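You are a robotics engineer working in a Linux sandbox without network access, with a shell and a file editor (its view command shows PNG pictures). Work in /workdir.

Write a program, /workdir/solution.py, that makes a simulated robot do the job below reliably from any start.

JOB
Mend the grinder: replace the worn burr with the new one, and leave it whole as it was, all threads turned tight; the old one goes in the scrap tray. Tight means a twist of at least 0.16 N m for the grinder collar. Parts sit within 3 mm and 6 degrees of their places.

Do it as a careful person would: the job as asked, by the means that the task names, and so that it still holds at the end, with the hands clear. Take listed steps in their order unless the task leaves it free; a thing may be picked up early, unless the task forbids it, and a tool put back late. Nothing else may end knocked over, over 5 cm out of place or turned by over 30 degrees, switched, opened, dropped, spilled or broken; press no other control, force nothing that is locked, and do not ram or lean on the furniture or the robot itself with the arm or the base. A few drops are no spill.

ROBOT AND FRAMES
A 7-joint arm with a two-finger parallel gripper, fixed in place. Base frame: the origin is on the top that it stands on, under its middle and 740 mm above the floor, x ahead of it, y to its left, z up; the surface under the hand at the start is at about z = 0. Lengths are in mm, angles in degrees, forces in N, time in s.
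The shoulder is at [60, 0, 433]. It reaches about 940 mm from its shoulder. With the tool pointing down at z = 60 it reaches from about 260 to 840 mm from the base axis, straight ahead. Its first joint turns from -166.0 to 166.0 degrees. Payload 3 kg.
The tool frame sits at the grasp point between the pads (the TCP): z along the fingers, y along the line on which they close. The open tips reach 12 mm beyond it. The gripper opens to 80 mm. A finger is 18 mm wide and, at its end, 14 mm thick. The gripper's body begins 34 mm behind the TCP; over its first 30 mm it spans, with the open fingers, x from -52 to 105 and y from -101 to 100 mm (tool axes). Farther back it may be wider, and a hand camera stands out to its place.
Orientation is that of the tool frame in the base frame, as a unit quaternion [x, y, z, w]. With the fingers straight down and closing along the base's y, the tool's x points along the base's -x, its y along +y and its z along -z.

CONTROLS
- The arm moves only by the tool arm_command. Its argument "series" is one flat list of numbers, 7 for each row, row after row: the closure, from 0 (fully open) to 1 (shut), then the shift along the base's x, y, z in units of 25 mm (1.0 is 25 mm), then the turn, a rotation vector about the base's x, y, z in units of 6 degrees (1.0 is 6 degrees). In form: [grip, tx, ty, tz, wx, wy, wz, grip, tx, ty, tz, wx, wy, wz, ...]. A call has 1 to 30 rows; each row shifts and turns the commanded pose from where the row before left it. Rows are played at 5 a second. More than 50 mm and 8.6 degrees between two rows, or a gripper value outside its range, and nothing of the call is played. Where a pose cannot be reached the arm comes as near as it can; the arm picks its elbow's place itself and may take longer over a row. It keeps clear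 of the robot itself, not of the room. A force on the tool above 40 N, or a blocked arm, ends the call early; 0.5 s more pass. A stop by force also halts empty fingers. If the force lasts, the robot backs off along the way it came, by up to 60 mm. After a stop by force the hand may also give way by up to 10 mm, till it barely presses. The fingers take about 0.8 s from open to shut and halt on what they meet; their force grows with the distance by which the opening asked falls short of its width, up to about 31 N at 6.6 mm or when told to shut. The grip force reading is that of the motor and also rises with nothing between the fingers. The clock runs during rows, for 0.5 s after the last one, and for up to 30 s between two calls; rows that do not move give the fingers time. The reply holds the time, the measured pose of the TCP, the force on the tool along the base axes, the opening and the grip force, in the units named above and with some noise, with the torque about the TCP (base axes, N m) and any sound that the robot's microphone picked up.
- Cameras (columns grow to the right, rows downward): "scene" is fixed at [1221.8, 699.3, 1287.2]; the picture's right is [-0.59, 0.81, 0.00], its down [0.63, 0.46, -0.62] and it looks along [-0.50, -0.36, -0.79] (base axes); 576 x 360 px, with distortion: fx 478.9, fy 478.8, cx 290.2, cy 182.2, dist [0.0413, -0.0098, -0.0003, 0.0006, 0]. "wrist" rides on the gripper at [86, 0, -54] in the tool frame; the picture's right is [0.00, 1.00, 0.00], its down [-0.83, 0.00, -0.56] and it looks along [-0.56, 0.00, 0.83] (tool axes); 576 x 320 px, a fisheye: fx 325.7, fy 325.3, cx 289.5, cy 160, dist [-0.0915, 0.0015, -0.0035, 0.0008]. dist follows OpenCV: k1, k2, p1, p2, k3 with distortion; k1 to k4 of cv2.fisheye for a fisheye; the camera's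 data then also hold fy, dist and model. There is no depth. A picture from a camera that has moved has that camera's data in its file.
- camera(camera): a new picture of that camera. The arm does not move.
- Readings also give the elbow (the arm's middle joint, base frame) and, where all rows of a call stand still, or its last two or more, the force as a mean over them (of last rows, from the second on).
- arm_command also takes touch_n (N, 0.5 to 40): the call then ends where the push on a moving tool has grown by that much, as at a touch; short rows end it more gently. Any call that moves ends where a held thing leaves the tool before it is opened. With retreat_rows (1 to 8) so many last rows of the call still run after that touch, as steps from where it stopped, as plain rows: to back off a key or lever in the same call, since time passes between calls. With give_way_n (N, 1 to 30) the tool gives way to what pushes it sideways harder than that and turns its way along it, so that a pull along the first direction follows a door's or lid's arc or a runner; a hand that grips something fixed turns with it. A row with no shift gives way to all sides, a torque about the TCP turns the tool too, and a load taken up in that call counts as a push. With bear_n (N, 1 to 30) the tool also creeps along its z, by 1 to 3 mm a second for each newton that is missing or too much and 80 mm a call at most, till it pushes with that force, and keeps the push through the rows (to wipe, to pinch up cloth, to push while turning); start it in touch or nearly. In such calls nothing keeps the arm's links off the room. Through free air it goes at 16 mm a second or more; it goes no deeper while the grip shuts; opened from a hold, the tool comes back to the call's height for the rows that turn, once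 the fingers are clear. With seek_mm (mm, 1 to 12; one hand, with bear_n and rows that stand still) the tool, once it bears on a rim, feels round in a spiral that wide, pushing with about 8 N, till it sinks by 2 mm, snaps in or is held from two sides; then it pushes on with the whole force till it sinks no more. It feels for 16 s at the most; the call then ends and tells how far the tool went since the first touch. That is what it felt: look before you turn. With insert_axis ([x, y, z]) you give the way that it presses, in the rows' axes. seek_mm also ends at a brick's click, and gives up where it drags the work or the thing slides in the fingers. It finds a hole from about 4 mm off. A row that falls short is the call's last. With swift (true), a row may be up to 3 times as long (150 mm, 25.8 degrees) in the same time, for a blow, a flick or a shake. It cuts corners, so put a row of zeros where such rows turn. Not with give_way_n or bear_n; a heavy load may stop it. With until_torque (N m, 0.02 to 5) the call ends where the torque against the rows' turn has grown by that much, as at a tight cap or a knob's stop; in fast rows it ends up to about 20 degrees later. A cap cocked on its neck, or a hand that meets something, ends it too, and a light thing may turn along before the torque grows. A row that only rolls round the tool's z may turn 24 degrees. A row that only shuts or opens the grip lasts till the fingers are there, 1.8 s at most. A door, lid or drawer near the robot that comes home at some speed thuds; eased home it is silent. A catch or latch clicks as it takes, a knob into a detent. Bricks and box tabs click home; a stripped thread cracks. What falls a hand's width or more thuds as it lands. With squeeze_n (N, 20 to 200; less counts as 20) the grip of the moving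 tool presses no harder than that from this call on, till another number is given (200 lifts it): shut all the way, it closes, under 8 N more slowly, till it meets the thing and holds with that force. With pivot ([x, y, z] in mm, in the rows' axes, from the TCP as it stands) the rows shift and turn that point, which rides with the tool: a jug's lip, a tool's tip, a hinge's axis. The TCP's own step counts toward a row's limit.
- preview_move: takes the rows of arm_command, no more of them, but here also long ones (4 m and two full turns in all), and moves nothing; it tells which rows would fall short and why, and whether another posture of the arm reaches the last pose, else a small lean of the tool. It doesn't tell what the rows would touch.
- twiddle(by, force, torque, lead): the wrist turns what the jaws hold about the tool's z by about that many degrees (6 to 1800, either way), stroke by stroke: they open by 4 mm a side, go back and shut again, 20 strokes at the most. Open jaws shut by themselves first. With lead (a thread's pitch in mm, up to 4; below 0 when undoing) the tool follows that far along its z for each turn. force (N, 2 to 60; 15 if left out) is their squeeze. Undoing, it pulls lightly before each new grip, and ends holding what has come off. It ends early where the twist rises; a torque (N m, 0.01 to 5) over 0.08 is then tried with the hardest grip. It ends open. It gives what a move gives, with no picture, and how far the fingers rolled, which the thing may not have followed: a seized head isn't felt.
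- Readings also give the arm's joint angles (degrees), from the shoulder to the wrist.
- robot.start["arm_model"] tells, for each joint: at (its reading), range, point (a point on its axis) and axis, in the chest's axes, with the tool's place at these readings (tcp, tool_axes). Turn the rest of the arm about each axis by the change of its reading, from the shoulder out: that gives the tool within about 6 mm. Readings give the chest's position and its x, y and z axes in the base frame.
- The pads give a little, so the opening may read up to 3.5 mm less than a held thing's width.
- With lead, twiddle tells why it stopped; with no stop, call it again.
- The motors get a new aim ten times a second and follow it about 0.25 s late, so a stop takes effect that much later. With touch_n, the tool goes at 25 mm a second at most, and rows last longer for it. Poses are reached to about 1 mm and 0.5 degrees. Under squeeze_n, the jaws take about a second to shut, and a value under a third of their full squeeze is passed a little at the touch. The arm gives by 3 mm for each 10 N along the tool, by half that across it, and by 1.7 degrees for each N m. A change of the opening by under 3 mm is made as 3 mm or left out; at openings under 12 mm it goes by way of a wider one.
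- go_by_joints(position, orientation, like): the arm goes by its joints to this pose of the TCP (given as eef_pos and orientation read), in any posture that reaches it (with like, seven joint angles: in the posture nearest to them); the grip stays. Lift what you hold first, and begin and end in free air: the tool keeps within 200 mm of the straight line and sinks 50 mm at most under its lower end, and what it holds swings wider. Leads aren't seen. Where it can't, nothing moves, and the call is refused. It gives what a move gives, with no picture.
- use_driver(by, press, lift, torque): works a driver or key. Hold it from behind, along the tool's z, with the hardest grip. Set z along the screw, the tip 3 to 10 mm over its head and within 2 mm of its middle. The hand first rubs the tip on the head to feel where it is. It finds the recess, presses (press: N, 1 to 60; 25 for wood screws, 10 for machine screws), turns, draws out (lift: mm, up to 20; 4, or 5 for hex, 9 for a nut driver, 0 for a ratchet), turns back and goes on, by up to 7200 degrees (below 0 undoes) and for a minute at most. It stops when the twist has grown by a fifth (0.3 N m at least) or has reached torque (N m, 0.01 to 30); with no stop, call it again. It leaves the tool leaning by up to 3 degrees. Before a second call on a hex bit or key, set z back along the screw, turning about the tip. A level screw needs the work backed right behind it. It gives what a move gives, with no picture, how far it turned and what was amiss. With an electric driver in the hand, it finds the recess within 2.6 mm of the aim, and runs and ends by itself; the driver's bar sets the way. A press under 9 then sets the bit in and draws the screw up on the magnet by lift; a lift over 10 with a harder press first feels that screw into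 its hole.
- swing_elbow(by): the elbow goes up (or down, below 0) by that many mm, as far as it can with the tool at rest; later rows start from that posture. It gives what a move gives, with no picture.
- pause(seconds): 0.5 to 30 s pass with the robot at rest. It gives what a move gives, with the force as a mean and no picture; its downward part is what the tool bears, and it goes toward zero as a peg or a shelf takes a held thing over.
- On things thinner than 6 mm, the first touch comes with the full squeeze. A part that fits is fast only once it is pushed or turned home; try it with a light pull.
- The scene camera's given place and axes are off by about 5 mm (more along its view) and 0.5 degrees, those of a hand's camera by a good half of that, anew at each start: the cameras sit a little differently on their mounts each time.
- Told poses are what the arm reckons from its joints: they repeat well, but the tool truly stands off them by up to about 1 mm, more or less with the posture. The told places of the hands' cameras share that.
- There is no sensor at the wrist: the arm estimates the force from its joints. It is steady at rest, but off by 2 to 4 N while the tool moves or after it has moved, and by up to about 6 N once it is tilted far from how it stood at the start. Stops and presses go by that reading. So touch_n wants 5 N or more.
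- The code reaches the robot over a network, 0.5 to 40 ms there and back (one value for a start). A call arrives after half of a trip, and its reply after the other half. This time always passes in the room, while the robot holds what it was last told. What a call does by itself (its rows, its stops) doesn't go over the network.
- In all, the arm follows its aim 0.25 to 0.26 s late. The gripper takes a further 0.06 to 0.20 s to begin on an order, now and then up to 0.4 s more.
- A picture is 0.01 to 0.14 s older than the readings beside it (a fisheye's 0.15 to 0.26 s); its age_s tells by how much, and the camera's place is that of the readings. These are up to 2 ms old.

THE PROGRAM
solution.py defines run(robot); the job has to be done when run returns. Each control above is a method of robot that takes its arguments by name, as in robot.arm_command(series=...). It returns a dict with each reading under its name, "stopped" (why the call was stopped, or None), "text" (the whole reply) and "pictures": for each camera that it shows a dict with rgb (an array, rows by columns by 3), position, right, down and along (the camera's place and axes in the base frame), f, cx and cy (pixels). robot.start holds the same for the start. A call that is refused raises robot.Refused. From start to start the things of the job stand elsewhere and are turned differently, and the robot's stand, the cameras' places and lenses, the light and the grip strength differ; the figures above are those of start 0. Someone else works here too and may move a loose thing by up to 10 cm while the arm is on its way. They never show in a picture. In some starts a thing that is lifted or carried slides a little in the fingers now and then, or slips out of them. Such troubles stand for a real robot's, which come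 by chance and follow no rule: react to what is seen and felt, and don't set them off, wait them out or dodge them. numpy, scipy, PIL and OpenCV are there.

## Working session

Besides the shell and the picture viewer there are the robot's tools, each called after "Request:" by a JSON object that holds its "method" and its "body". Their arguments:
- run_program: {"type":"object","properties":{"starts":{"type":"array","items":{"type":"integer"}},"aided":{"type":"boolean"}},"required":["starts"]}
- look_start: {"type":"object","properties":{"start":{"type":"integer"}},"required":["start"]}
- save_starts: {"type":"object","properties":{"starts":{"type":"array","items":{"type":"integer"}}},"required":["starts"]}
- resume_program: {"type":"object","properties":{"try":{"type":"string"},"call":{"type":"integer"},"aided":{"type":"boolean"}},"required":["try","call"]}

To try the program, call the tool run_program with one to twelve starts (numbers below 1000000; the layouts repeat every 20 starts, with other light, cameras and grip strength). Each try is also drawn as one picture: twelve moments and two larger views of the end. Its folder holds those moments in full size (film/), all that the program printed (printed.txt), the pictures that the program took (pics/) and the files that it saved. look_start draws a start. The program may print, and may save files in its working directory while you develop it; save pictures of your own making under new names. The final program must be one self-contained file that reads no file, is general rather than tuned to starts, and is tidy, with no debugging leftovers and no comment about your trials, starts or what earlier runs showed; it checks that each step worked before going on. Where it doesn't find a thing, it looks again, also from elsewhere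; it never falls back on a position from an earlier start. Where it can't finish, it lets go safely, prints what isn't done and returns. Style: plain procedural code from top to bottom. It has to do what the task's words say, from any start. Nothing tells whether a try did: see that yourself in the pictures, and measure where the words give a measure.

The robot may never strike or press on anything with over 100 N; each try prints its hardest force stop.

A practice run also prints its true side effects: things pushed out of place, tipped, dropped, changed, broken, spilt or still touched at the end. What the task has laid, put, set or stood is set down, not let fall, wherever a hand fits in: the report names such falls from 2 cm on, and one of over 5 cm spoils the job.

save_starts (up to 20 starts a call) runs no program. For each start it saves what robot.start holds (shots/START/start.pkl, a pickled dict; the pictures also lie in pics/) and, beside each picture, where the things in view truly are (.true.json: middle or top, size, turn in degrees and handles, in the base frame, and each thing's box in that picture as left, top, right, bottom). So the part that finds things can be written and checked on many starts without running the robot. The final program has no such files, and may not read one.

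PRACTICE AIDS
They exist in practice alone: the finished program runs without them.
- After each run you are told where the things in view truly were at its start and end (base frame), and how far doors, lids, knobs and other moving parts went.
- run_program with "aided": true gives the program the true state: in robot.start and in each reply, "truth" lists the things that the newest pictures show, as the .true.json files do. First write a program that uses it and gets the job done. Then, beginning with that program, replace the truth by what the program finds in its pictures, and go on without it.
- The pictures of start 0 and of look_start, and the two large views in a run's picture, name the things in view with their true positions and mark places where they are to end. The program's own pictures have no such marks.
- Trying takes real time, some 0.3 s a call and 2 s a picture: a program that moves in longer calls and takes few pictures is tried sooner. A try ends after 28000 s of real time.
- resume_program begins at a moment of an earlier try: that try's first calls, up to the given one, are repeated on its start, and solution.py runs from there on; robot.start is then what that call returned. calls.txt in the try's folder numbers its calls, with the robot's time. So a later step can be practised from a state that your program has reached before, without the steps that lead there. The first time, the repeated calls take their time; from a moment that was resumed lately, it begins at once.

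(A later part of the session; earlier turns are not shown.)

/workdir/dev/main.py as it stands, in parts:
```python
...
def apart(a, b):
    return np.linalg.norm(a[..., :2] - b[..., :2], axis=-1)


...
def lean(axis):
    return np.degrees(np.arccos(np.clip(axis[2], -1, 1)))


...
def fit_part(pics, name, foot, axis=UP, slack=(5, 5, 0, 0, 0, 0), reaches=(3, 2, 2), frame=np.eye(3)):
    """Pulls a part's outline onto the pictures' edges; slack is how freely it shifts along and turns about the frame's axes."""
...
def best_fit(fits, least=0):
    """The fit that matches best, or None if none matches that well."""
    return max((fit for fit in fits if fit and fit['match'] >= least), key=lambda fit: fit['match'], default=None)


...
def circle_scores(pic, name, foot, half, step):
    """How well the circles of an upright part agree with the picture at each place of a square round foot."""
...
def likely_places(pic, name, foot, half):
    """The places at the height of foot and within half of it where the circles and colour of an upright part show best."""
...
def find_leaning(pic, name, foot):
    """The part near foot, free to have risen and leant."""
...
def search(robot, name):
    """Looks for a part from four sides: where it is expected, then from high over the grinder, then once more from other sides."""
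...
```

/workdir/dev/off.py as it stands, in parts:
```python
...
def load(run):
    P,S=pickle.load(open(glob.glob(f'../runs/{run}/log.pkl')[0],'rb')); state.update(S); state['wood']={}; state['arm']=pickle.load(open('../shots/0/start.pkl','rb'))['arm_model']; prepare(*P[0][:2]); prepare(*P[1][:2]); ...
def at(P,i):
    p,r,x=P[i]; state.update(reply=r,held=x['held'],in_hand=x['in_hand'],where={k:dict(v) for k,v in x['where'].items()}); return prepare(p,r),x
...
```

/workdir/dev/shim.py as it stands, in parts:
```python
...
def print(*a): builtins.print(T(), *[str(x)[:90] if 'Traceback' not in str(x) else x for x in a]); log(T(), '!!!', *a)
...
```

Request:
{"method": "run_program", "body": {"starts": [183,2057,3237,3143,3343,3223,3557,3217,3243,3043]}}

```text
start 183: the program ran to its end; ended at 868 s after 451 calls; force stops 0; side effects: none; picture: runs/067_start183/film.png
truly, at the start (base frame, mm): new burr middle [321.0, 740.0, 12.0], turned 119.0 degrees; bean hopper middle [219.0, 445.0, 187.0], turned -135.0 degrees; hopper lid middle [219.0, 445.0, 239.0], turned -135.0 degrees; grinder collar middle [219.0, 445.0, 133.0], turned -135.0 degrees; scrap tray top [14.0, 325.0, 4.0], turned -135.0 degrees
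truly, at the end (base frame, mm): bean hopper middle [219.0, 445.0, 187.0], turned -134.0 degrees; hopper lid middle [220.0, 447.0, 239.0], turned -135.0 degrees; grinder collar middle [219.0, 445.0, 133.0], turned -176.0 degrees; worn burr middle [12.0, 326.0, 16.0], turned 27.0 degrees; scrap tray top [14.0, 325.0, 4.0], turned -135.0 degrees; grinder body middle [200.0, 465.0, 64.0], turned -135.0 degrees
the fingers did not close on the new burr; trying again
The grinder is mended.

start 2057: the program ran to its end; ended at 643 s after 354 calls; force stops 0; side effects: none; picture: runs/067_start2057/film.png
truly, at the start (base frame, mm): new burr middle [232.0, 706.0, 12.0], turned 39.0 degrees; bean hopper middle [219.0, 445.0, 187.0], turned -135.0 degrees; hopper lid middle [219.0, 445.0, 239.0], turned -135.0 degrees; grinder collar middle [219.0, 445.0, 133.0], turned -135.0 degrees; scrap tray top [14.0, 325.0, 4.0], turned -135.0 degrees
truly, at the end (base frame, mm): bean hopper middle [219.0, 445.0, 187.0], turned -132.0 degrees; hopper lid middle [220.0, 447.0, 239.0], turned -135.0 degrees; grinder collar middle [219.0, 445.0, 133.0], turned -173.0 degrees; worn burr middle [11.0, 326.0, 16.0], turned 28.0 degrees; scrap tray top [14.0, 325.0, 4.0], turned -135.0 degrees; grinder body middle [200.0, 465.0, 64.0], turned -135.0 degrees
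The grinder is mended.

start 3237: the program ran to its end; ended at 668 s after 357 calls; force stops 0; side effects: none; picture: runs/067_start3237/film.png
truly, at the start (base frame, mm): new burr middle [232.0, 706.0, 12.0], turned 39.0 degrees; bean hopper middle [219.0, 445.0, 187.0], turned -135.0 degrees; hopper lid middle [219.0, 445.0, 239.0], turned -135.0 degrees; grinder collar middle [219.0, 445.0, 133.0], turned -135.0 degrees; scrap tray top [14.0, 325.0, 4.0], turned -135.0 degrees
truly, at the end (base frame, mm): bean hopper middle [219.0, 445.0, 187.0], turned -133.0 degrees; hopper lid middle [220.0, 446.0, 239.0], turned -139.0 degrees; grinder collar middle [219.0, 445.0, 133.0], turned -173.0 degrees; worn burr middle [12.0, 329.0, 16.0], turned 27.0 degrees; scrap tray top [14.0, 325.0, 4.0], turned -135.0 degrees; grinder body middle [200.0, 465.0, 64.0], turned -135.0 degrees
The grinder is mended.

start 3143: the program ran to its end; ended at 651 s after 360 calls; force stops 0; side effects: none; picture: runs/067_start3143/film.png
truly, at the start (base frame, mm): new burr middle [321.0, 740.0, 12.0], turned 119.0 degrees; bean hopper middle [219.0, 445.0, 187.0], turned -135.0 degrees; hopper lid middle [219.0, 445.0, 239.0], turned -135.0 degrees; grinder collar middle [219.0, 445.0, 133.0], turned -135.0 degrees; scrap tray top [14.0, 325.0, 4.0], turned -135.0 degrees
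truly, at the end (base frame, mm): bean hopper middle [219.0, 445.0, 187.0], turned -135.0 degrees; hopper lid middle [220.0, 445.0, 239.0], turned -135.0 degrees; grinder collar middle [219.0, 445.0, 133.0], turned 171.0 degrees; worn burr middle [13.0, 322.0, 16.0], turned 27.0 degrees; scrap tray top [14.0, 325.0, 4.0], turned -135.0 degrees; grinder body middle [200.0, 465.0, 64.0], turned -135.0 degrees
The grinder is mended.

start 3343: the program ran to its end; ended at 826 s after 426 calls; force stops 0; side effects: none; picture: runs/067_start3343/film.png
truly, at the start (base frame, mm): new burr middle [321.0, 740.0, 12.0], turned 119.0 degrees; bean hopper middle [219.0, 445.0, 187.0], turned -135.0 degrees; hopper lid middle [219.0, 445.0, 239.0], turned -135.0 degrees; grinder collar middle [219.0, 445.0, 133.0], turned -135.0 degrees; scrap tray top [14.0, 325.0, 4.0], turned -135.0 degrees
truly, at the end (base frame, mm): bean hopper middle [220.0, 446.0, 187.0], turned -94.0 degrees; hopper lid middle [220.0, 447.0, 239.0], turned -135.0 degrees; grinder collar middle [219.0, 445.0, 133.0], turned -175.0 degrees; worn burr middle [9.0, 326.0, 16.0], turned 28.0 degrees; scrap tray top [14.0, 325.0, 4.0], turned -135.0 degrees; grinder body middle [200.0, 465.0, 64.0], turned -135.0 degrees
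the fingers did not close on the hopper; trying again
The grinder is mended.

start 3223: the program ran to its end; ended at 970 s after 496 calls; force stops 0; side effects: none; picture: runs/067_start3223/film.png
truly, at the start (base frame, mm): new burr middle [321.0, 740.0, 12.0], turned 119.0 degrees; bean hopper middle [219.0, 445.0, 187.0], turned -135.0 degrees; hopper lid middle [219.0, 445.0, 239.0], turned -135.0 degrees; grinder collar middle [219.0, 445.0, 133.0], turned -135.0 degrees; scrap tray top [14.0, 325.0, 4.0], turned -135.0 degrees
truly, at the end (base frame, mm): bean hopper middle [220.0, 446.0, 187.0], turned -134.0 degrees; hopper lid middle [220.0, 446.0, 239.0], turned -141.0 degrees; grinder collar middle [219.0, 445.0, 133.0], turned 169.0 degrees; worn burr middle [11.0, 326.0, 16.0], turned 27.0 degrees; scrap tray top [14.0, 325.0, 4.0], turned -135.0 degrees; grinder body middle [200.0, 465.0, 64.0], turned -135.0 degrees
the new burr slipped out of the fingers; trying again
the fingers did not close on the new burr; trying again
The grinder is mended.

start 3557: the program ran to its end; ended at 611 s after 329 calls; force stops 0; side effects: none; picture: runs/067_start3557/film.png
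truly, at the start (base frame, mm): new burr middle [232.0, 706.0, 12.0], turned 39.0 degrees; bean hopper middle [219.0, 445.0, 187.0], turned -135.0 degrees; hopper lid middle [219.0, 445.0, 239.0], turned -135.0 degrees; grinder collar middle [219.0, 445.0, 133.0], turned -135.0 degrees; scrap tray top [14.0, 325.0, 4.0], turned -135.0 degrees
truly, at the end (base frame, mm): bean hopper middle [219.0, 445.0, 187.0], turned -133.0 degrees; hopper lid middle [219.0, 444.0, 239.0], turned -135.0 degrees; grinder collar middle [219.0, 445.0, 133.0], turned -175.0 degrees; worn burr middle [12.0, 326.0, 16.0], turned 28.0 degrees; scrap tray top [14.0, 325.0, 4.0], turned -135.0 degrees; grinder body middle [200.0, 465.0, 64.0], turned -135.0 degrees
The grinder is mended.

start 3217: the program ran to its end; ended at 664 s after 354 calls; force stops 0; side effects: none; picture: runs/067_start3217/film.png
truly, at the start (base frame, mm): new burr middle [232.0, 706.0, 12.0], turned 39.0 degrees; bean hopper middle [219.0, 445.0, 187.0], turned -135.0 degrees; hopper lid middle [219.0, 445.0, 239.0], turned -135.0 degrees; grinder collar middle [219.0, 445.0, 133.0], turned -135.0 degrees; scrap tray top [14.0, 325.0, 4.0], turned -135.0 degrees
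truly, at the end (base frame, mm): bean hopper middle [219.0, 445.0, 187.0], turned -133.0 degrees; hopper lid middle [219.0, 446.0, 239.0], turned -135.0 degrees; grinder collar middle [219.0, 445.0, 133.0], turned 169.0 degrees; worn burr middle [14.0, 323.0, 16.0], turned 26.0 degrees; scrap tray top [14.0, 325.0, 4.0], turned -135.0 degrees; grinder body middle [200.0, 465.0, 64.0], turned -135.0 degrees
The grinder is mended.

start 3243: the program ran to its end; ended at 678 s after 369 calls; force stops 0; side effects: none; picture: runs/067_start3243/film.png
truly, at the start (base frame, mm): new burr middle [321.0, 740.0, 12.0], turned 119.0 degrees; bean hopper middle [219.0, 445.0, 187.0], turned -135.0 degrees; hopper lid middle [219.0, 445.0, 239.0], turned -135.0 degrees; grinder collar middle [219.0, 445.0, 133.0], turned -135.0 degrees; scrap tray top [14.0, 325.0, 4.0], turned -135.0 degrees
truly, at the end (base frame, mm): bean hopper middle [219.0, 445.0, 187.0], turned -133.0 degrees; hopper lid middle [219.0, 445.0, 239.0], turned -135.0 degrees; grinder collar middle [219.0, 445.0, 133.0], turned -175.0 degrees; worn burr middle [10.0, 327.0, 16.0], turned 24.0 degrees; scrap tray top [14.0, 325.0, 4.0], turned -135.0 degrees; grinder body middle [200.0, 465.0, 64.0], turned -135.0 degrees
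the fingers did not close on the new burr; trying again
The grinder is mended.

start 3043: the program ran to its end; ended at 761 s after 392 calls; force stops 0; side effects: none; picture: runs/067_start3043/film.png
truly, at the start (base frame, mm): new burr middle [321.0, 740.0, 12.0], turned 119.0 degrees; bean hopper middle [219.0, 445.0, 187.0], turned -135.0 degrees; hopper lid middle [219.0, 445.0, 239.0], turned -135.0 degrees; grinder collar middle [219.0, 445.0, 133.0], turned -135.0 degrees; scrap tray top [14.0, 325.0, 4.0], turned -135.0 degrees
truly, at the end (base frame, mm): bean hopper middle [220.0, 445.0, 187.0], turned -85.0 degrees; hopper lid middle [220.0, 446.0, 239.0], turned -138.0 degrees; grinder collar middle [219.0, 445.0, 133.0], turned 169.0 degrees; worn burr middle [12.0, 328.0, 16.0], turned 23.0 degrees; scrap tray top [14.0, 325.0, 4.0], turned -135.0 degrees; grinder body middle [200.0, 465.0, 64.0], turned -135.0 degrees
the hopper slipped out of the fingers; trying again
The grinder is mended.
```

```bash
cd /workdir/dev; grep -v straighten ../runs/060_start2069/log.txt | grep -B6 -A14 "did not close" | cut -c1-200 | sed 's/  */ /g; s/\. / /g'; echo; for f in $(grep -l "did not close" ../runs/0[3-6]*/log.txt); do echo "$f: $(grep -v straighten $f | grep -B2 -A2 -m1 'did not close' | grep ' see \|search' | sed 's/lean.*//; s/^.*pic [0-9]* //; s/  */ /g' | tr '\n' ';')"; done | cut -c9-200
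```

```text
[181 308s] pic 25 held worn burr [ 0.4 -0.1 28.9] [-0.1 0 ] change [ 0.5 -0.1 0 ] at [322.6 -12.8 42.1] 
[183 314s] down False [ 0.3 0.3 -0.1] F [0.1, 1.4, -0.4] [323.4 -12.1 18.9 27.3 -0.1 0 ] [ -3 40 1 166 2 -26 -31.]
[188 319s] pic 26 see worn burr [323.2 -11.9 4 ] lean [0 0.] m 0.74 
[193 326s] pic 28 see seat [ 445.5 -219.5 105 ] lean [0 0.] m 0.88 
[196 332s] pic 29 see new burr None 
[214 360s] pic 33 search new burr [ 723.7 -278.7 0 ] lean [0 0.] m 0.71 tilt 0 
[220 386s] !!! the fingers did not close on the new burr; trying again
[224 394s] pic 34 see seat [ 445.3 -219.3 105 ] lean [0 0.] m 0.89 
[229 402s] pic 35 see new burr [ 632.8 -247.5 0 ] lean [0 0.] m 0.85 
[233 408s] pic 36 see new burr [ 633.3 -247.8 0 ] lean [0 0.] m 0.70 
[237 415s] grip new burr [ 633.2 -248.3 29.1 74.3 0.1 0.1] err op 41.4 j [-24 54 1 102 -2 24 -96.]
 [238 415s] arm_command [633.9, -247.9, 50.0] op 2.2 F [-1.2, 1.4, 0.0] ['stopped in row 6: the held thing left the tool; the commanded pose is now the measured one']
[238 416s] !!! the new burr slipped out of the fingers; trying again
[256 445s] pic 40 search new burr [ 635.4 -248.4 0 ] lean [0 0.] m 0.71 tilt 0 
[263 470s] pic 41 see new burr [ 634.8 -248.3 0 ] lean [0 0.] m 0.70 
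[268 478s] pic 42 see seat [ 445.4 -219.3 105 ] lean [0 0.] m 0.88 
[272 484s] pic 43 see new burr [ 635 -248.5 0 ] lean [0 0.] m 0.71 
[276 491s] grip new burr [ 634.9 -248.8 28.3 -105.5 0 0 ] err op 41.4 j [-22 54 -1 101 3 24 80.]
[282 501s] pic 44 held new burr [-0.2 -0.2 28.3] [-0 0.] change [-0.4 -0.2 0 ] at [ 445.9 -219.3 143.3] 
[284 507s] down False [ 0.8 -0.3 -0.3] F [-1.6, 0.6, 1.1] [ 445.2 -219.2 125.1 15.3 0 0 ] [-30 21 -0 146 -1 12 -44.]
[289 511s] pic 45 see new burr None 

030_start45/log.txt: see hopper [275.4 403.6 143. ] ;see lid [366.2 633. 0. ] ;see hopper [275.8 403.7 143. ] ;see lid [397.1 700.2 0. ] ;
031_start69/log.txt: see seat [ 445. -218.8 105. ] ;see new burr [ 723.4 -278.9 0. ] ;see seat [ 445.1 -219.1 105. ] ;see new burr None ;
031_start70/log.txt: see new burr None ;see new burr [440.1 340. 0. ] ;see seat [429.7 89.5 105. ] ;see new burr [492.6 360.4 0. ] ;
031_start76/log.txt: see collar [275. 403.3 109. ] ;see hopper [ 67.1 416.5 0. ] ;see collar [275.1 403.2 109. ] ;see hopper [103.9 513.9 17. ] ;
032_start84/log.txt: see new burr [275.1 402. 105. ] ;see ring [444.7 373. 0. ] ;see new burr [275.3 402.2 105. ] ;see ring [399.2 409.4 0. ] ;
032_start90/log.txt: see collar None ;see collar [605.5 140.5 0. ] ;see ring [430.6 89.6 124. ] ;see collar None ;
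033_start11/log.txt: see new burr None TRUE [690.0, 239.0] z[0.0, 24.0] tilt 0;see new burr [689.3 239.3 0. ] ;see new burr [642.1 280.7 0. ] ;see new burr [642.6 280.9 0. ] ;
039_start135/log.txt: see ring [ 401.6 -275.9 124. ] ;see collar [ 693.8 -106.2 0. ] ;see ring [ 401.9 -275.9 124. ] ;see collar [ 741.2 -177.4 0. ] ;
049_start4/log.txt: see new burr [275.5 403.1 105. ] ;see ring [305.1 253.2 0. ] ;see new burr [275.3 402.4 105. ] ;see ring [237.1 296. 0. ] ;
051_start149/log.txt: see new burr [ 445.9 -218.8 105. ] ;see ring [ 495.7 -369.3 0. ] ;see new burr [ 445.9 -218.8 105. ] ;see ring [ 583.3 -350.4 0. ] ;
052_start158/log.txt: see seat [480.3 88.8 105. ] ;see new burr [288. 135.9 0. ] ;see seat [480.1 88.9 105. ] ;see new burr [379.6 149.3 0. ] ;
052_start164/log.txt: see seat [275.9 402.6 105. ] ;see new burr [206.3 286.8 0. ] ;see seat [275.8 402.5 105. ] ;see new burr [163.7 253.4 0. ] ;
052_start166/log.txt: see new burr [311.2 367.6 105. ] ;see ring [462.1 618. 0. ] ;see new burr [311.5 367.5 105. ] ;see ring [502.9 654.6 0. ] ;
055_start177/log.txt: see new burr [219.2 445.6 105. ] ;see ring [229.3 595.5 0. ] ;see new burr [219.3 445.6 105. ] ;see ring [258. 668.4 0. ] ;
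060_start2069/log.txt: see new burr None ;search new burr [ 723.7 -278.7 0. ] ;see seat [ 445.3 -219.3 105. ] ;see new burr [ 632.8 -247.5 0. ] ;
```

```bash
cd /workdir/dev; cat > t110.py <<'E'
from off import *
import re
np.set_printoptions(precision=2)
n=0; R=[]
for f in sorted(glob.glob('../runs/*/log.txt')):
    run=f.split('/')[2]
    if int(run[:3]) not in (38,39,51,52,55,60): continue
    L=open(f).read(); ev=re.findall(r'pic (\d+) see ([a-z ]+?) (None|\[)',L)
    if not ev: continue
    n+=len(ev); P=None
    for i,name,r in ev:
        if r!='None': continue
        P=P or load(run); pic,x=at(P,int(i)); pl=x['where'][name]
        m=re.search(r'pic %s see.*?search [a-z ]+\[([^\]]*)\].*?tilt (\d+)'%i,L,re.S)
        if not m: continue
        got=np.array(m[1].split(),float); fits=[fit_part([pic],name,q) for q in likely_places(pic,name,pl['foot'],20)]; b=best_fit(fits)
        fr=b and find_leaning(pic,name,b['foot'])
        print(run,i,name,'z%.0f'%pl['foot'][2],'moved %.0f tilt %s'%(np.linalg.norm(got-pl['foot']),m[2]),'circ %.2f'%circle_scores(pic,name,pl['foot'],20,.5).max(),b and 'fit %.2f free %.2f dz %.1f dxy %.1f lean %.0f'%(b['match'],fr['match'],fr['foot'][2]-b['foot'][2],apart(fr['foot'],pl['foot']),lean(fr['axis'])))
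print(n)
E
python3 t110.py
```

```text
038_start123 23 worn burr z105 moved 1 tilt 0 circ 0.91 fit 0.65 free 0.71 dz 3.6 dxy 0.9 lean 17
038_start123 33 new burr z0 moved 3 tilt 0 circ 0.90 fit 0.52 free 0.59 dz -0.6 dxy 3.2 lean 3
038_start123 41 new burr z105 moved 1 tilt 0 circ 0.94 fit 0.66 free 0.70 dz 2.7 dxy 2.4 lean 3
038_start130 22 collar z0 moved 95 tilt 0 circ 0.08 None
039_start135 29 new burr z0 moved 0 tilt 0 circ 0.96 fit 0.53 free 0.67 dz -3.9 dxy 2.5 lean 9
039_start137 29 new burr z0 moved 1 tilt 0 circ 0.81 fit 0.46 free 0.52 dz -1.6 dxy 1.1 lean 3
039_start143 23 worn burr z105 moved 1 tilt 0 circ 0.92 fit 0.52 free 0.63 dz 4.0 dxy 0.7 lean 16
039_start143 33 new burr z0 moved 3 tilt 3 circ 0.90 fit 0.52 free 0.58 dz 0.3 dxy 1.8 lean 3
039_start143 41 new burr z105 moved 1 tilt 0 circ 0.94 fit 0.58 free 0.65 dz 7.0 dxy 4.4 lean 13
051_start149 29 new burr z0 moved 1 tilt 0 circ 0.93 fit 0.52 free 0.61 dz -2.2 dxy 0.5 lean 3
051_start151 23 worn burr z105 moved 1 tilt 0 circ 0.91 fit 0.60 free 0.67 dz 4.1 dxy 2.1 lean 17
051_start154 46 collar z109 moved 0 tilt 0 circ 0.75 None
052_start157 29 new burr z0 moved 1 tilt 0 circ 0.82 fit 0.48 free 0.56 dz -0.3 dxy 1.7 lean 3
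052_start160 48 lid z0 moved 1 tilt 0 circ 0.72 fit 0.55 free 0.77 dz -1.6 dxy 1.0 lean 0
055_start169 29 new burr z0 moved 1 tilt 0 circ 0.91 fit 0.52 free 0.60 dz -1.2 dxy 1.1 lean 3
060_start2069 29 new burr z0 moved 1 tilt 0 circ 0.92 fit 0.46 free 0.54 dz -1.7 dxy 1.1 lean 3
060_start2069 45 new burr z105 moved 1 tilt 0 circ 0.94 fit 0.52 free 0.59 dz 7.9 dxy 4.5 lean 16
060_start2069 50 new burr z106 moved 0 tilt 0 circ 0.94 fit 0.53 free 0.67 dz 3.0 dxy 1.7 lean 17
060_start2083 29 new burr z0 moved 1 tilt 0 circ 0.93 fit 0.55 free 0.63 dz -0.0 dxy 1.2 lean 3
060_start2083 37 new burr z105 moved 1 tilt 0 circ 0.93 fit 0.65 free 0.71 dz 6.4 dxy 6.0 lean 5
060_start2083 42 new burr z106 moved 0 tilt 0 circ 0.94 fit 0.60 free 0.68 dz 6.4 dxy 7.2 lean 5
060_start2117 42 new burr z0 moved 1 tilt 0 circ 0.80 fit 0.38 free 0.48 dz -1.5 dxy 0.7 lean 3
1831
```

Request:
{"method": "run_program", "body": {"starts": [191,192,193,194,195,196,197,198,199,200]}}

```text
start 191: the program ran to its end; ended at 603 s after 324 calls; force stops 0; side effects: none; picture: runs/068_start191/film.png
truly, at the start (base frame, mm): new burr middle [589.0, 270.0, 12.0], turned 38.0 degrees; bean hopper middle [420.0, 210.0, 187.0], turned -180.0 degrees; hopper lid middle [420.0, 210.0, 239.0], turned -180.0 degrees; grinder collar middle [420.0, 210.0, 133.0], turned -180.0 degrees; scrap tray top [190.0, 270.0, 4.0], turned -180.0 degrees
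truly, at the end (base frame, mm): bean hopper middle [420.0, 209.0, 187.0], turned 180.0 degrees; hopper lid middle [421.0, 210.0, 239.0], turned 179.0 degrees; grinder collar middle [420.0, 210.0, 133.0], turned 139.0 degrees; worn burr middle [193.0, 284.0, 16.0], turned -10.0 degrees; scrap tray top [190.0, 270.0, 4.0], turned -180.0 degrees; grinder body middle [420.0, 237.0, 64.0], turned 180.0 degrees
The grinder is mended.

start 192: the program ran to its end; ended at 652 s after 356 calls; force stops 0; side effects: none; picture: runs/068_start192/film.png
truly, at the start (base frame, mm): new burr middle [349.0, 44.0, 12.0], turned -84.0 degrees; bean hopper middle [480.0, 90.0, 187.0], turned 0.0 degrees; hopper lid middle [480.0, 90.0, 239.0], turned 0.0 degrees; grinder collar middle [480.0, 90.0, 133.0], turned 0.0 degrees; scrap tray top [710.0, 30.0, 4.0], turned 0.0 degrees; grinder body middle [480.0, 63.0, 64.0], turned 0.0 degrees
truly, at the end (base frame, mm): bean hopper middle [479.0, 89.0, 187.0], turned 3.0 degrees; hopper lid middle [481.0, 90.0, 239.0], turned 0.0 degrees; grinder collar middle [480.0, 90.0, 133.0], turned -41.0 degrees; worn burr middle [713.0, 32.0, 16.0], turned 6.0 degrees; scrap tray top [710.0, 30.0, 4.0], turned 0.0 degrees; grinder body middle [479.0, 62.0, 64.0], turned -1.0 degrees
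the fingers did not close on the new burr; trying again
The grinder is mended.

start 193: the program ran to its end; ended at 658 s after 359 calls; force stops 0; side effects: none; picture: runs/068_start193/film.png
truly, at the start (base frame, mm): new burr middle [186.0, 285.0, 12.0], turned 27.0 degrees; bean hopper middle [311.0, 368.0, 187.0], turned 45.0 degrees; hopper lid middle [311.0, 368.0, 239.0], turned 45.0 degrees; grinder collar middle [311.0, 368.0, 133.0], turned 45.0 degrees; scrap tray top [516.0, 488.0, 4.0], turned 45.0 degrees
truly, at the end (base frame, mm): bean hopper middle [310.0, 367.0, 187.0], turned 47.0 degrees; hopper lid middle [311.0, 368.0, 239.0], turned 45.0 degrees; grinder collar middle [311.0, 368.0, 133.0], turned 5.0 degrees; worn burr middle [517.0, 491.0, 16.0], turned 52.0 degrees; scrap tray top [516.0, 488.0, 4.0], turned 45.0 degrees; grinder body middle [330.0, 348.0, 64.0], turned 45.0 degrees
The grinder is mended.

start 194: the program ran to its end; ended at 838 s after 435 calls; force stops 0; side effects: none; picture: runs/068_start194/film.png
truly, at the start (base frame, mm): new burr middle [536.0, 279.0, 12.0], turned -58.0 degrees; bean hopper middle [420.0, 210.0, 187.0], turned -180.0 degrees; hopper lid middle [420.0, 210.0, 239.0], turned -180.0 degrees; grinder collar middle [420.0, 210.0, 133.0], turned -180.0 degrees; scrap tray top [190.0, 270.0, 4.0], turned -180.0 degrees; grinder body middle [420.0, 238.0, 64.0], turned -180.0 degrees; scrap tray middle [190.0, 270.0, 14.0], turned -180.0 degrees
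truly, at the end (base frame, mm): bean hopper middle [420.0, 210.0, 187.0], turned -178.0 degrees; hopper lid middle [420.0, 211.0, 239.0], turned 180.0 degrees; grinder collar middle [420.0, 210.0, 133.0], turned 32.0 degrees; worn burr middle [192.0, 284.0, 16.0], turned -10.0 degrees; scrap tray top [190.0, 270.0, 4.0], turned -180.0 degrees; grinder body middle [420.0, 238.0, 64.0], turned -180.0 degrees
the ring slipped out of the fingers; trying again
the ring slipped out of the fingers; trying again
the collar slipped out of the fingers; trying again
The grinder is mended.

start 195: the program ran to its end; ended at 670 s after 358 calls; force stops 0; side effects: none; picture: runs/068_start195/film.png
truly, at the start (base frame, mm): new burr middle [160.0, -173.0, 12.0], turned 43.0 degrees; bean hopper middle [403.0, -276.0, 187.0], turned -45.0 degrees; hopper lid middle [403.0, -276.0, 239.0], turned -45.0 degrees; grinder collar middle [403.0, -276.0, 133.0], turned -45.0 degrees; scrap tray top [523.0, -481.0, 4.0], turned -45.0 degrees
truly, at the end (base frame, mm): bean hopper middle [403.0, -275.0, 187.0], turned -44.0 degrees; hopper lid middle [403.0, -276.0, 239.0], turned -46.0 degrees; grinder collar middle [403.0, -276.0, 133.0], turned -84.0 degrees; worn burr middle [528.0, -481.0, 16.0], turned -37.0 degrees; scrap tray top [524.0, -481.0, 4.0], turned -45.0 degrees; grinder body middle [383.0, -295.0, 64.0], turned -45.0 degrees
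The grinder is mended.

start 196: the program ran to its end; ended at 888 s after 462 calls; force stops 0; side effects: none; picture: runs/068_start196/film.png
truly, at the start (base frame, mm): new burr middle [282.0, 252.0, 12.0], turned 25.0 degrees; bean hopper middle [276.0, 403.0, 187.0], turned 45.0 degrees; hopper lid middle [276.0, 403.0, 239.0], turned 45.0 degrees; grinder collar middle [276.0, 403.0, 133.0], turned 45.0 degrees; scrap tray top [481.0, 523.0, 4.0], turned 45.0 degrees; leaflet middle [-147.0, 518.0, 133.0], turned 45.0 degrees
truly, at the end (base frame, mm): bean hopper middle [276.0, 403.0, 187.0], turned -164.0 degrees; hopper lid middle [276.0, 404.0, 239.0], turned 46.0 degrees; grinder collar middle [275.0, 403.0, 133.0], turned 5.0 degrees; worn burr middle [480.0, 526.0, 16.0], turned 49.0 degrees; scrap tray top [481.0, 524.0, 4.0], turned 45.0 degrees; grinder body middle [295.0, 383.0, 64.0], turned 45.0 degrees
the new burr slipped out of the fingers; trying again
the fingers did not close on the ring; trying again
the hopper slipped out of the fingers; trying again
The grinder is mended.

start 197: the program ran to its end; ended at 699 s after 373 calls; force stops 0; side effects: none; picture: runs/068_start197/film.png
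truly, at the start (base frame, mm): new burr middle [232.0, 706.0, 12.0], turned 39.0 degrees; bean hopper middle [219.0, 445.0, 187.0], turned -135.0 degrees; hopper lid middle [219.0, 445.0, 239.0], turned -135.0 degrees; grinder collar middle [219.0, 445.0, 133.0], turned -135.0 degrees; scrap tray top [14.0, 325.0, 4.0], turned -135.0 degrees
truly, at the end (base frame, mm): bean hopper middle [219.0, 446.0, 187.0], turned -135.0 degrees; hopper lid middle [219.0, 446.0, 239.0], turned -136.0 degrees; grinder collar middle [219.0, 445.0, 133.0], turned -174.0 degrees; worn burr middle [11.0, 327.0, 16.0], turned 27.0 degrees; scrap tray top [14.0, 325.0, 4.0], turned -135.0 degrees; grinder body middle [200.0, 465.0, 64.0], turned -135.0 degrees
the fingers did not close on the new burr; trying again
The grinder is mended.

start 198: the program ran to its end; ended at 631 s after 345 calls; force stops 0; side effects: none; picture: runs/068_start198/film.png
truly, at the start (base frame, mm): new burr middle [287.0, 137.0, 12.0], turned -27.0 degrees; bean hopper middle [480.0, 90.0, 187.0], turned 0.0 degrees; hopper lid middle [480.0, 90.0, 239.0], turned 0.0 degrees; grinder collar middle [480.0, 90.0, 133.0], turned 0.0 degrees; scrap tray top [710.0, 30.0, 4.0], turned 0.0 degrees; leaflet middle [224.0, 356.0, 133.0], turned -11.0 degrees
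truly, at the end (base frame, mm): bean hopper middle [480.0, 89.0, 187.0], turned 2.0 degrees; hopper lid middle [481.0, 90.0, 239.0], turned 0.0 degrees; grinder collar middle [480.0, 90.0, 133.0], turned -40.0 degrees; worn burr middle [713.0, 33.0, 16.0], turned 5.0 degrees; scrap tray top [710.0, 30.0, 4.0], turned 0.0 degrees; grinder body middle [480.0, 62.0, 64.0], turned 0.0 degrees
The grinder is mended.

start 199: the program ran to its end; ended at 582 s after 318 calls; force stops 0; side effects: none; picture: runs/068_start199/film.png
truly, at the start (base frame, mm): new burr middle [290.0, 205.0, 12.0], turned 84.0 degrees; bean hopper middle [276.0, 403.0, 187.0], turned 45.0 degrees; hopper lid middle [276.0, 403.0, 239.0], turned 45.0 degrees; grinder collar middle [276.0, 403.0, 133.0], turned 45.0 degrees; scrap tray top [481.0, 523.0, 4.0], turned 45.0 degrees
truly, at the end (base frame, mm): bean hopper middle [275.0, 403.0, 187.0], turned 45.0 degrees; hopper lid middle [275.0, 403.0, 239.0], turned 46.0 degrees; grinder collar middle [276.0, 403.0, 133.0], turned 4.0 degrees; worn burr middle [481.0, 527.0, 16.0], turned 49.0 degrees; scrap tray top [481.0, 524.0, 4.0], turned 45.0 degrees; grinder body middle [295.0, 383.0, 64.0], turned 44.0 degrees
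The grinder is mended.

start 200: the program ran to its end; ended at 630 s after 339 calls; force stops 0; side effects: none; picture: runs/068_start200/film.png
truly, at the start (base frame, mm): new burr middle [598.0, 260.0, 12.0], turned 89.0 degrees; bean hopper middle [470.0, 160.0, 187.0], turned -180.0 degrees; hopper lid middle [470.0, 160.0, 239.0], turned -180.0 degrees; grinder collar middle [470.0, 160.0, 133.0], turned -180.0 degrees; scrap tray top [240.0, 220.0, 4.0], turned -180.0 degrees
truly, at the end (base frame, mm): bean hopper middle [470.0, 161.0, 187.0], turned -177.0 degrees; hopper lid middle [471.0, 161.0, 239.0], turned -180.0 degrees; grinder collar middle [470.0, 160.0, 133.0], turned 123.0 degrees; worn burr middle [247.0, 219.0, 16.0], turned -47.0 degrees; scrap tray top [240.0, 220.0, 4.0], turned -180.0 degrees; grinder body middle [470.0, 188.0, 64.0], turned -180.0 degrees
The grinder is mended.
```

Request:
{"method": "run_program", "body": {"starts": [201,202,203,204,205,206,207,208,209,210]}}

```text
start 201: the program ran to its end; ended at 616 s after 345 calls; force stops 0; side effects: none; picture: runs/069_start201/film.png
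truly, at the start (base frame, mm): new burr middle [269.0, 221.0, 12.0], turned -95.0 degrees; bean hopper middle [276.0, 403.0, 187.0], turned 45.0 degrees; hopper lid middle [276.0, 403.0, 239.0], turned 45.0 degrees; grinder collar middle [276.0, 403.0, 133.0], turned 45.0 degrees; scrap tray top [481.0, 523.0, 4.0], turned 45.0 degrees; leaflet middle [-2.0, 464.0, 133.0], turned 45.0 degrees
truly, at the end (base frame, mm): bean hopper middle [276.0, 402.0, 187.0], turned 46.0 degrees; hopper lid middle [276.0, 403.0, 239.0], turned 46.0 degrees; grinder collar middle [276.0, 403.0, 133.0], turned 4.0 degrees; worn burr middle [482.0, 525.0, 16.0], turned 49.0 degrees; scrap tray top [481.0, 523.0, 4.0], turned 45.0 degrees; grinder body middle [295.0, 383.0, 64.0], turned 44.0 degrees; leaflet middle [-2.0, 464.0, 133.0], turned 45.0 degrees
The grinder is mended.

start 202: the program ran to its end; ended at 770 s after 393 calls; force stops 0; side effects: none; picture: runs/069_start202/film.png
truly, at the start (base frame, mm): new burr middle [181.0, -229.0, 12.0], turned -10.0 degrees; bean hopper middle [403.0, -276.0, 187.0], turned -45.0 degrees; hopper lid middle [403.0, -276.0, 239.0], turned -45.0 degrees; grinder collar middle [403.0, -276.0, 133.0], turned -45.0 degrees; scrap tray top [523.0, -481.0, 4.0], turned -45.0 degrees
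truly, at the end (base frame, mm): bean hopper middle [403.0, -276.0, 187.0], turned -43.0 degrees; hopper lid middle [403.0, -276.0, 239.0], turned -122.0 degrees; grinder collar middle [403.0, -276.0, 133.0], turned -85.0 degrees; worn burr middle [527.0, -481.0, 16.0], turned -36.0 degrees; scrap tray top [523.0, -481.0, 4.0], turned -45.0 degrees; grinder body middle [384.0, -295.0, 64.0], turned -45.0 degrees
the ring slipped out of the fingers; trying again
the lid slipped out of the fingers; trying again
The grinder is mended.

start 203: the program ran to its end; ended at 641 s after 349 calls; force stops 0; side effects: none; picture: runs/069_start203/film.png
truly, at the start (base frame, mm): new burr middle [321.0, 740.0, 12.0], turned 119.0 degrees; bean hopper middle [219.0, 445.0, 187.0], turned -135.0 degrees; hopper lid middle [219.0, 445.0, 239.0], turned -135.0 degrees; grinder collar middle [219.0, 445.0, 133.0], turned -135.0 degrees; scrap tray top [14.0, 325.0, 4.0], turned -135.0 degrees; leaflet middle [537.0, 436.0, 133.0], turned -120.0 degrees
truly, at the end (base frame, mm): bean hopper middle [219.0, 446.0, 187.0], turned -132.0 degrees; hopper lid middle [219.0, 447.0, 239.0], turned -136.0 degrees; grinder collar middle [219.0, 445.0, 133.0], turned -175.0 degrees; worn burr middle [13.0, 323.0, 16.0], turned 28.0 degrees; scrap tray top [14.0, 325.0, 4.0], turned -135.0 degrees; grinder body middle [200.0, 465.0, 64.0], turned -135.0 degrees
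The grinder is mended.

start 204: the program ran to its end; ended at 855 s after 481 calls; force stops 1, the hardest at 40 N; side effects: none; picture: runs/069_start204/film.png
truly, at the start (base frame, mm): new burr middle [206.0, 287.0, 12.0], turned -25.0 degrees; bean hopper middle [276.0, 403.0, 187.0], turned 45.0 degrees; hopper lid middle [276.0, 403.0, 239.0], turned 45.0 degrees; grinder collar middle [276.0, 403.0, 133.0], turned 45.0 degrees; scrap tray top [481.0, 523.0, 4.0], turned 45.0 degrees; grinder body middle [295.0, 384.0, 64.0], turned 45.0 degrees; leaflet middle [-33.0, 468.0, 133.0], turned 50.0 degrees
truly, at the end (base frame, mm): bean hopper middle [276.0, 403.0, 187.0], turned 47.0 degrees; hopper lid middle [276.0, 403.0, 239.0], turned 46.0 degrees; grinder collar middle [276.0, 403.0, 133.0], turned 9.0 degrees; worn burr middle [482.0, 526.0, 16.0], turned 49.0 degrees; scrap tray top [481.0, 524.0, 4.0], turned 45.0 degrees; grinder body middle [295.0, 383.0, 64.0], turned 44.0 degrees
the new burr slipped out of the fingers; trying again
the fingers met something beside the new burr; trying again
the fingers met something beside the new burr; trying again
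the hand did not get through; trying again
the hand did not get through; trying again
the hand did not get through; trying again
the hand did not get through; trying again
the hand did not get through; trying again
the new burr slipped out of the fingers; trying again
The grinder is mended.

start 205: the program ran to its end; ended at 592 s after 324 calls; force stops 0; side effects: none; picture: runs/069_start205/film.png
truly, at the start (base frame, mm): new burr middle [253.0, 232.0, 12.0], turned 18.0 degrees; bean hopper middle [276.0, 403.0, 187.0], turned 45.0 degrees; hopper lid middle [276.0, 403.0, 239.0], turned 45.0 degrees; grinder collar middle [276.0, 403.0, 133.0], turned 45.0 degrees; scrap tray top [481.0, 523.0, 4.0], turned 45.0 degrees; leaflet middle [-49.0, 502.0, 133.0], turned 44.0 degrees
truly, at the end (base frame, mm): bean hopper middle [275.0, 402.0, 187.0], turned 48.0 degrees; hopper lid middle [276.0, 404.0, 239.0], turned 46.0 degrees; grinder collar middle [276.0, 403.0, 133.0], turned 4.0 degrees; worn burr middle [481.0, 526.0, 16.0], turned 49.0 degrees; scrap tray top [481.0, 524.0, 4.0], turned 45.0 degrees; grinder body middle [295.0, 383.0, 64.0], turned 45.0 degrees
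The grinder is mended.

start 206: the program ran to its end; ended at 602 s after 326 calls; force stops 0; side effects: none; picture: runs/069_start206/film.png
truly, at the start (base frame, mm): new burr middle [287.0, 216.0, 12.0], turned -83.0 degrees; bean hopper middle [311.0, 368.0, 187.0], turned 45.0 degrees; hopper lid middle [311.0, 368.0, 239.0], turned 45.0 degrees; grinder collar middle [311.0, 368.0, 133.0], turned 45.0 degrees; scrap tray top [516.0, 488.0, 4.0], turned 45.0 degrees
truly, at the end (base frame, mm): bean hopper middle [311.0, 367.0, 187.0], turned 47.0 degrees; hopper lid middle [310.0, 368.0, 239.0], turned 45.0 degrees; grinder collar middle [311.0, 368.0, 133.0], turned 3.0 degrees; worn burr middle [516.0, 491.0, 16.0], turned 52.0 degrees; scrap tray top [516.0, 488.0, 4.0], turned 45.0 degrees; grinder body middle [330.0, 348.0, 64.0], turned 45.0 degrees
The grinder is mended.

start 207: the program ran to its end; ended at 623 s after 339 calls; force stops 0; side effects: none; picture: runs/069_start207/film.png
truly, at the start (base frame, mm): new burr middle [335.0, 203.0, 12.0], turned -146.0 degrees; bean hopper middle [311.0, 368.0, 187.0], turned 45.0 degrees; hopper lid middle [311.0, 368.0, 239.0], turned 45.0 degrees; grinder collar middle [311.0, 368.0, 133.0], turned 45.0 degrees; scrap tray top [516.0, 488.0, 4.0], turned 45.0 degrees
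truly, at the end (base frame, mm): bean hopper middle [310.0, 367.0, 187.0], turned 47.0 degrees; hopper lid middle [311.0, 369.0, 239.0], turned 45.0 degrees; grinder collar middle [311.0, 368.0, 133.0], turned 3.0 degrees; worn burr middle [517.0, 490.0, 16.0], turned 51.0 degrees; scrap tray top [516.0, 488.0, 4.0], turned 45.0 degrees; grinder body middle [330.0, 348.0, 64.0], turned 44.0 degrees
The grinder is mended.

start 208: the program ran to its end; ended at 598 s after 316 calls; force stops 0; side effects: none; picture: runs/069_start208/film.png
truly, at the start (base frame, mm): new burr middle [347.0, 76.0, 12.0], turned -59.0 degrees; bean hopper middle [480.0, 90.0, 187.0], turned 0.0 degrees; hopper lid middle [480.0, 90.0, 239.0], turned 0.0 degrees; grinder collar middle [480.0, 90.0, 133.0], turned 0.0 degrees; scrap tray top [710.0, 30.0, 4.0], turned 0.0 degrees; grinder body middle [480.0, 62.0, 64.0], turned 0.0 degrees
truly, at the end (base frame, mm): bean hopper middle [479.0, 90.0, 187.0], turned 2.0 degrees; hopper lid middle [480.0, 90.0, 239.0], turned 0.0 degrees; grinder collar middle [480.0, 90.0, 133.0], turned -41.0 degrees; worn burr middle [713.0, 32.0, 16.0], turned 5.0 degrees; scrap tray top [710.0, 30.0, 4.0], turned 0.0 degrees; grinder body middle [480.0, 62.0, 64.0], turned -1.0 degrees
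The grinder is mended.

start 209: the program ran to its end; ended at 740 s after 382 calls; force stops 0; side effects: none; picture: runs/069_start209/film.png
truly, at the start (base frame, mm): new burr middle [724.0, -279.0, 12.0], turned 70.0 degrees; bean hopper middle [445.0, -219.0, 187.0], turned 135.0 degrees; hopper lid middle [445.0, -219.0, 239.0], turned 135.0 degrees; grinder collar middle [445.0, -219.0, 133.0], turned 135.0 degrees; scrap tray top [325.0, -14.0, 4.0], turned 135.0 degrees
truly, at the end (base frame, mm): bean hopper middle [445.0, -219.0, 187.0], turned 139.0 degrees; hopper lid middle [445.0, -219.0, 239.0], turned 138.0 degrees; grinder collar middle [445.0, -220.0, 133.0], turned 93.0 degrees; worn burr middle [323.0, -13.0, 16.0], turned 141.0 degrees; scrap tray top [325.0, -14.0, 4.0], turned 135.0 degrees; grinder body middle [465.0, -200.0, 64.0], turned 135.0 degrees
The grinder is mended.

start 210: the program ran to its end; ended at 642 s after 352 calls; force stops 0; side effects: none; picture: runs/069_start210/film.png
truly, at the start (base frame, mm): new burr middle [279.0, -33.0, 12.0], turned -158.0 degrees; bean hopper middle [430.0, 90.0, 187.0], turned 0.0 degrees; hopper lid middle [430.0, 90.0, 239.0], turned 0.0 degrees; grinder collar middle [430.0, 90.0, 133.0], turned 0.0 degrees; scrap tray top [660.0, 30.0, 4.0], turned 0.0 degrees
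truly, at the end (base frame, mm): bean hopper middle [428.0, 89.0, 187.0], turned 3.0 degrees; hopper lid middle [428.0, 90.0, 239.0], turned 0.0 degrees; grinder collar middle [429.0, 89.0, 133.0], turned -41.0 degrees; worn burr middle [663.0, 31.0, 16.0], turned 5.0 degrees; scrap tray top [660.0, 30.0, 4.0], turned 0.0 degrees; grinder body middle [429.0, 62.0, 64.0], turned 0.0 degrees
The grinder is mended.
```

```bash
cd /workdir; md5sum solution.py dev/main.py dev/main_v54.py runs/069_start204/solution.py; ls runs/069_start204/pics | grep png | tr '\n' ' '
```

```text
92e535f737f401b01a3817e1ab702830  solution.py
92e535f737f401b01a3817e1ab702830  dev/main.py
92e535f737f401b01a3817e1ab702830  dev/main_v54.py
92e535f737f401b01a3817e1ab702830  runs/069_start204/solution.py
000_scene.png 000_wrist.png 002_scene.png 005_wrist.png 008_wrist.png 013_wrist.png 018_wrist.png 022_wrist.png 025_wrist.png 030_wrist.png 034_wrist.png 037_wrist.png 038_scene.png 041_wrist.png 053_wrist.png 062_wrist.png 067_wrist.png 079_wrist.png 088_wrist.png 092_wrist.png 155_wrist.png 163_wrist.png 167_wrist.png 179_wrist.png 186_wrist.png 191_wrist.png 201_wrist.png 204_wrist.png 212_wrist.png 213_wrist.png 216_wrist.png 219_wrist.png 231_wrist.png 235_wrist.png 240_wrist.png 245_wrist.png 249_wrist.png 253_wrist.png 256_wrist.png 263_wrist.png 267_wrist.png 270_wrist.png 278_wrist.png 283_wrist.png 286_wrist.png 327_wrist.png 337_wrist.png 341_wrist.png 353_wrist.png 357_wrist.png 361_wrist.png 367_wrist.png 372_wrist.png 376_wrist.png 380_wrist.png 391_wrist.png 397_wrist.png 404_wrist.png 407_wrist.png 411_wrist.png 422_wrist.png 428_wrist.png 435_wrist.png 439_wrist.png 443_wrist.png 453_wrist.png 460_wrist.png 464_wrist.png 483_wrist.png 486_wrist.png 490_wrist.png 500_wrist.png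 507_wrist.png 510_wrist.png 513_wrist.png 522_wrist.png 530_wrist.png 
```

View /workdir/runs/069_start204/film.png

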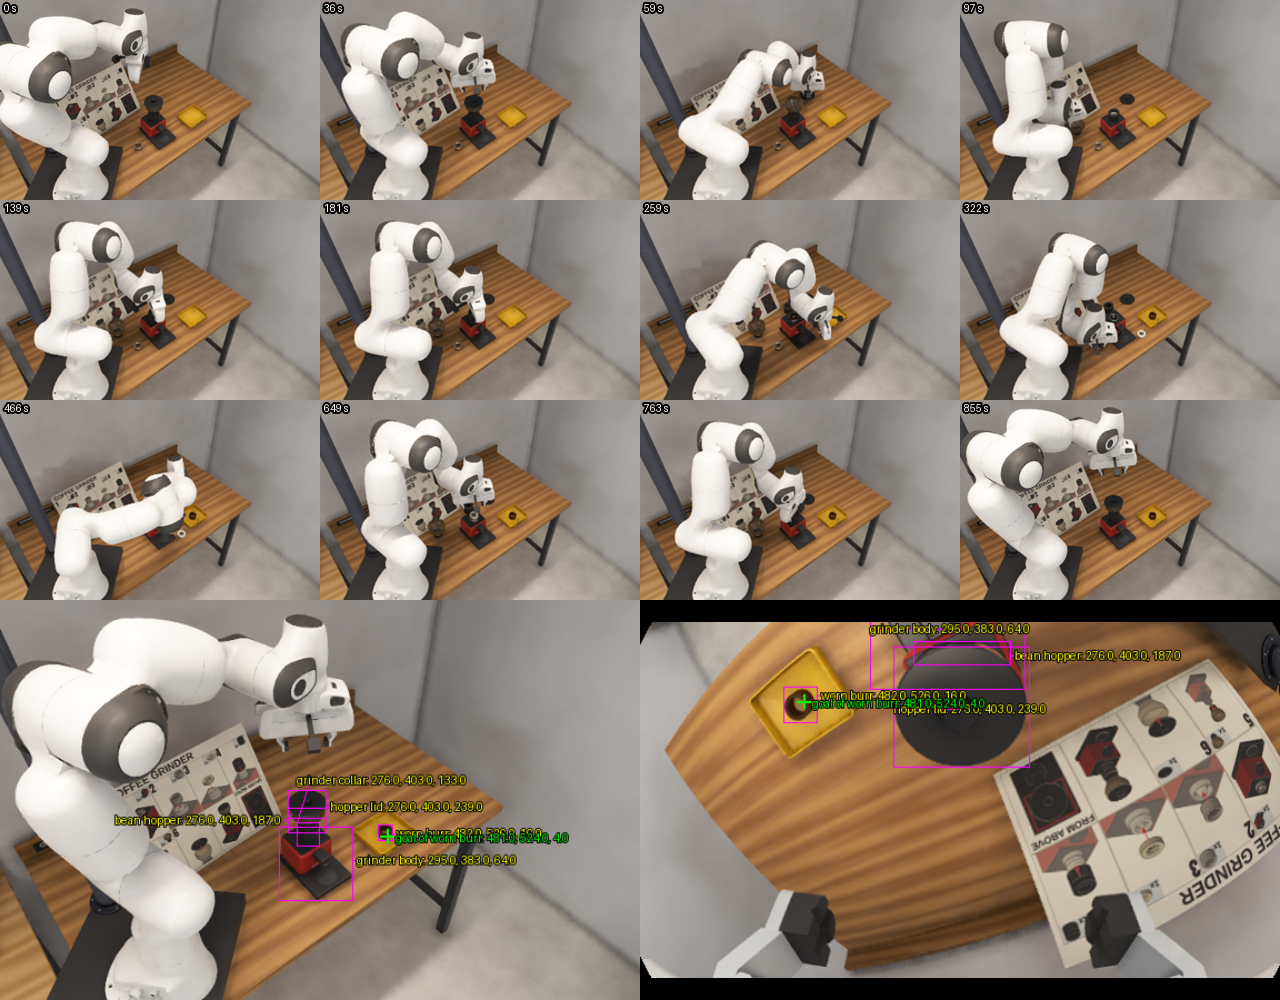

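```bash
cd /workdir/dev; cat main.py shim.py > ../solution.py
```

```text
(no output)
```

Request:
{"method": "run_program", "body": {"starts": [204]}}

```text
start 204: the program ran to its end; ended at 590 s after 319 calls; force stops 0; side effects: none; picture: runs/070_start204/film.png
truly, at the start (base frame, mm): new burr middle [206.0, 287.0, 12.0], turned -25.0 degrees; bean hopper middle [276.0, 403.0, 187.0], turned 45.0 degrees; hopper lid middle [276.0, 403.0, 239.0], turned 45.0 degrees; grinder collar middle [276.0, 403.0, 133.0], turned 45.0 degrees; scrap tray top [481.0, 523.0, 4.0], turned 45.0 degrees; grinder body middle [295.0, 384.0, 64.0], turned 45.0 degrees; leaflet middle [-33.0, 468.0, 133.0], turned 50.0 degrees
truly, at the end (base frame, mm): bean hopper middle [275.0, 403.0, 187.0], turned 48.0 degrees; hopper lid middle [275.0, 404.0, 239.0], turned 45.0 degrees; grinder collar middle [275.0, 403.0, 133.0], turned 5.0 degrees; worn burr middle [482.0, 527.0, 16.0], turned 50.0 degrees; scrap tray top [481.0, 523.0, 4.0], turned 45.0 degrees; grinder body middle [295.0, 384.0, 64.0], turned 44.0 degrees
[318 587s] The grinder is mended.
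[319 590s] real 679 s, cpu 28
```

```bash
cd /workdir/dev; cp main_v54.py ../solution.py; d=$(ls -dt ../runs/*_start204 | head -1); echo $d; sed -n '/see seat/,/see ring/p' $d/log.txt | sed 's/out of reach, approached as far as the arm can/OOR/; s/; the commanded pose is now the measured one//; s/  */ /g; s/\. / /g' | cut -c1-200 | head -110
```

```text
../runs/070_start204
[185 322s] pic 28 see seat [276.2 402.4 105 ] lean [0 0.] m 0.87 
[188 326s] pic 29 see new burr [206.5 286.9 0 ] lean [0 0.] m 0.72 
[192 333s] grip new burr [206.9 286.3 28.9 100.2 0.2 0 ] err op 41.3 j [ 64 39 -1 157 -2 -16 -35.]
[197 340s] pic 30 held new burr [-1.2 -0 28.9] [ 0.2 -0 ] change [-0.5 -0 -0 ] at [276.3 402.4 143.3] 
[199 346s] down False [ 0 0.7 -0.4] F [0.3, -0.6, -0.9] [276.5 401.3 125.7 106.8 0.2 -0 ] [ 60 22 1 144 -2 14 -44.]
[204 351s] pic 31 see new burr [276.3 402.7 105 ] lean [0 0.] m 0.93 
[207 353s] pic 32 see new burr [276.3 402.6 105 ] lean [0 0.] m 0.94 
 [208 357s] straighten [ 32 38 12 124 -24 20 -133.] [ 47 37 0 126 0 17 -150.]
[211 359s] pic 33 see ring [425.9 393.1 0 ] lean [0 0.] m 0.91 
```

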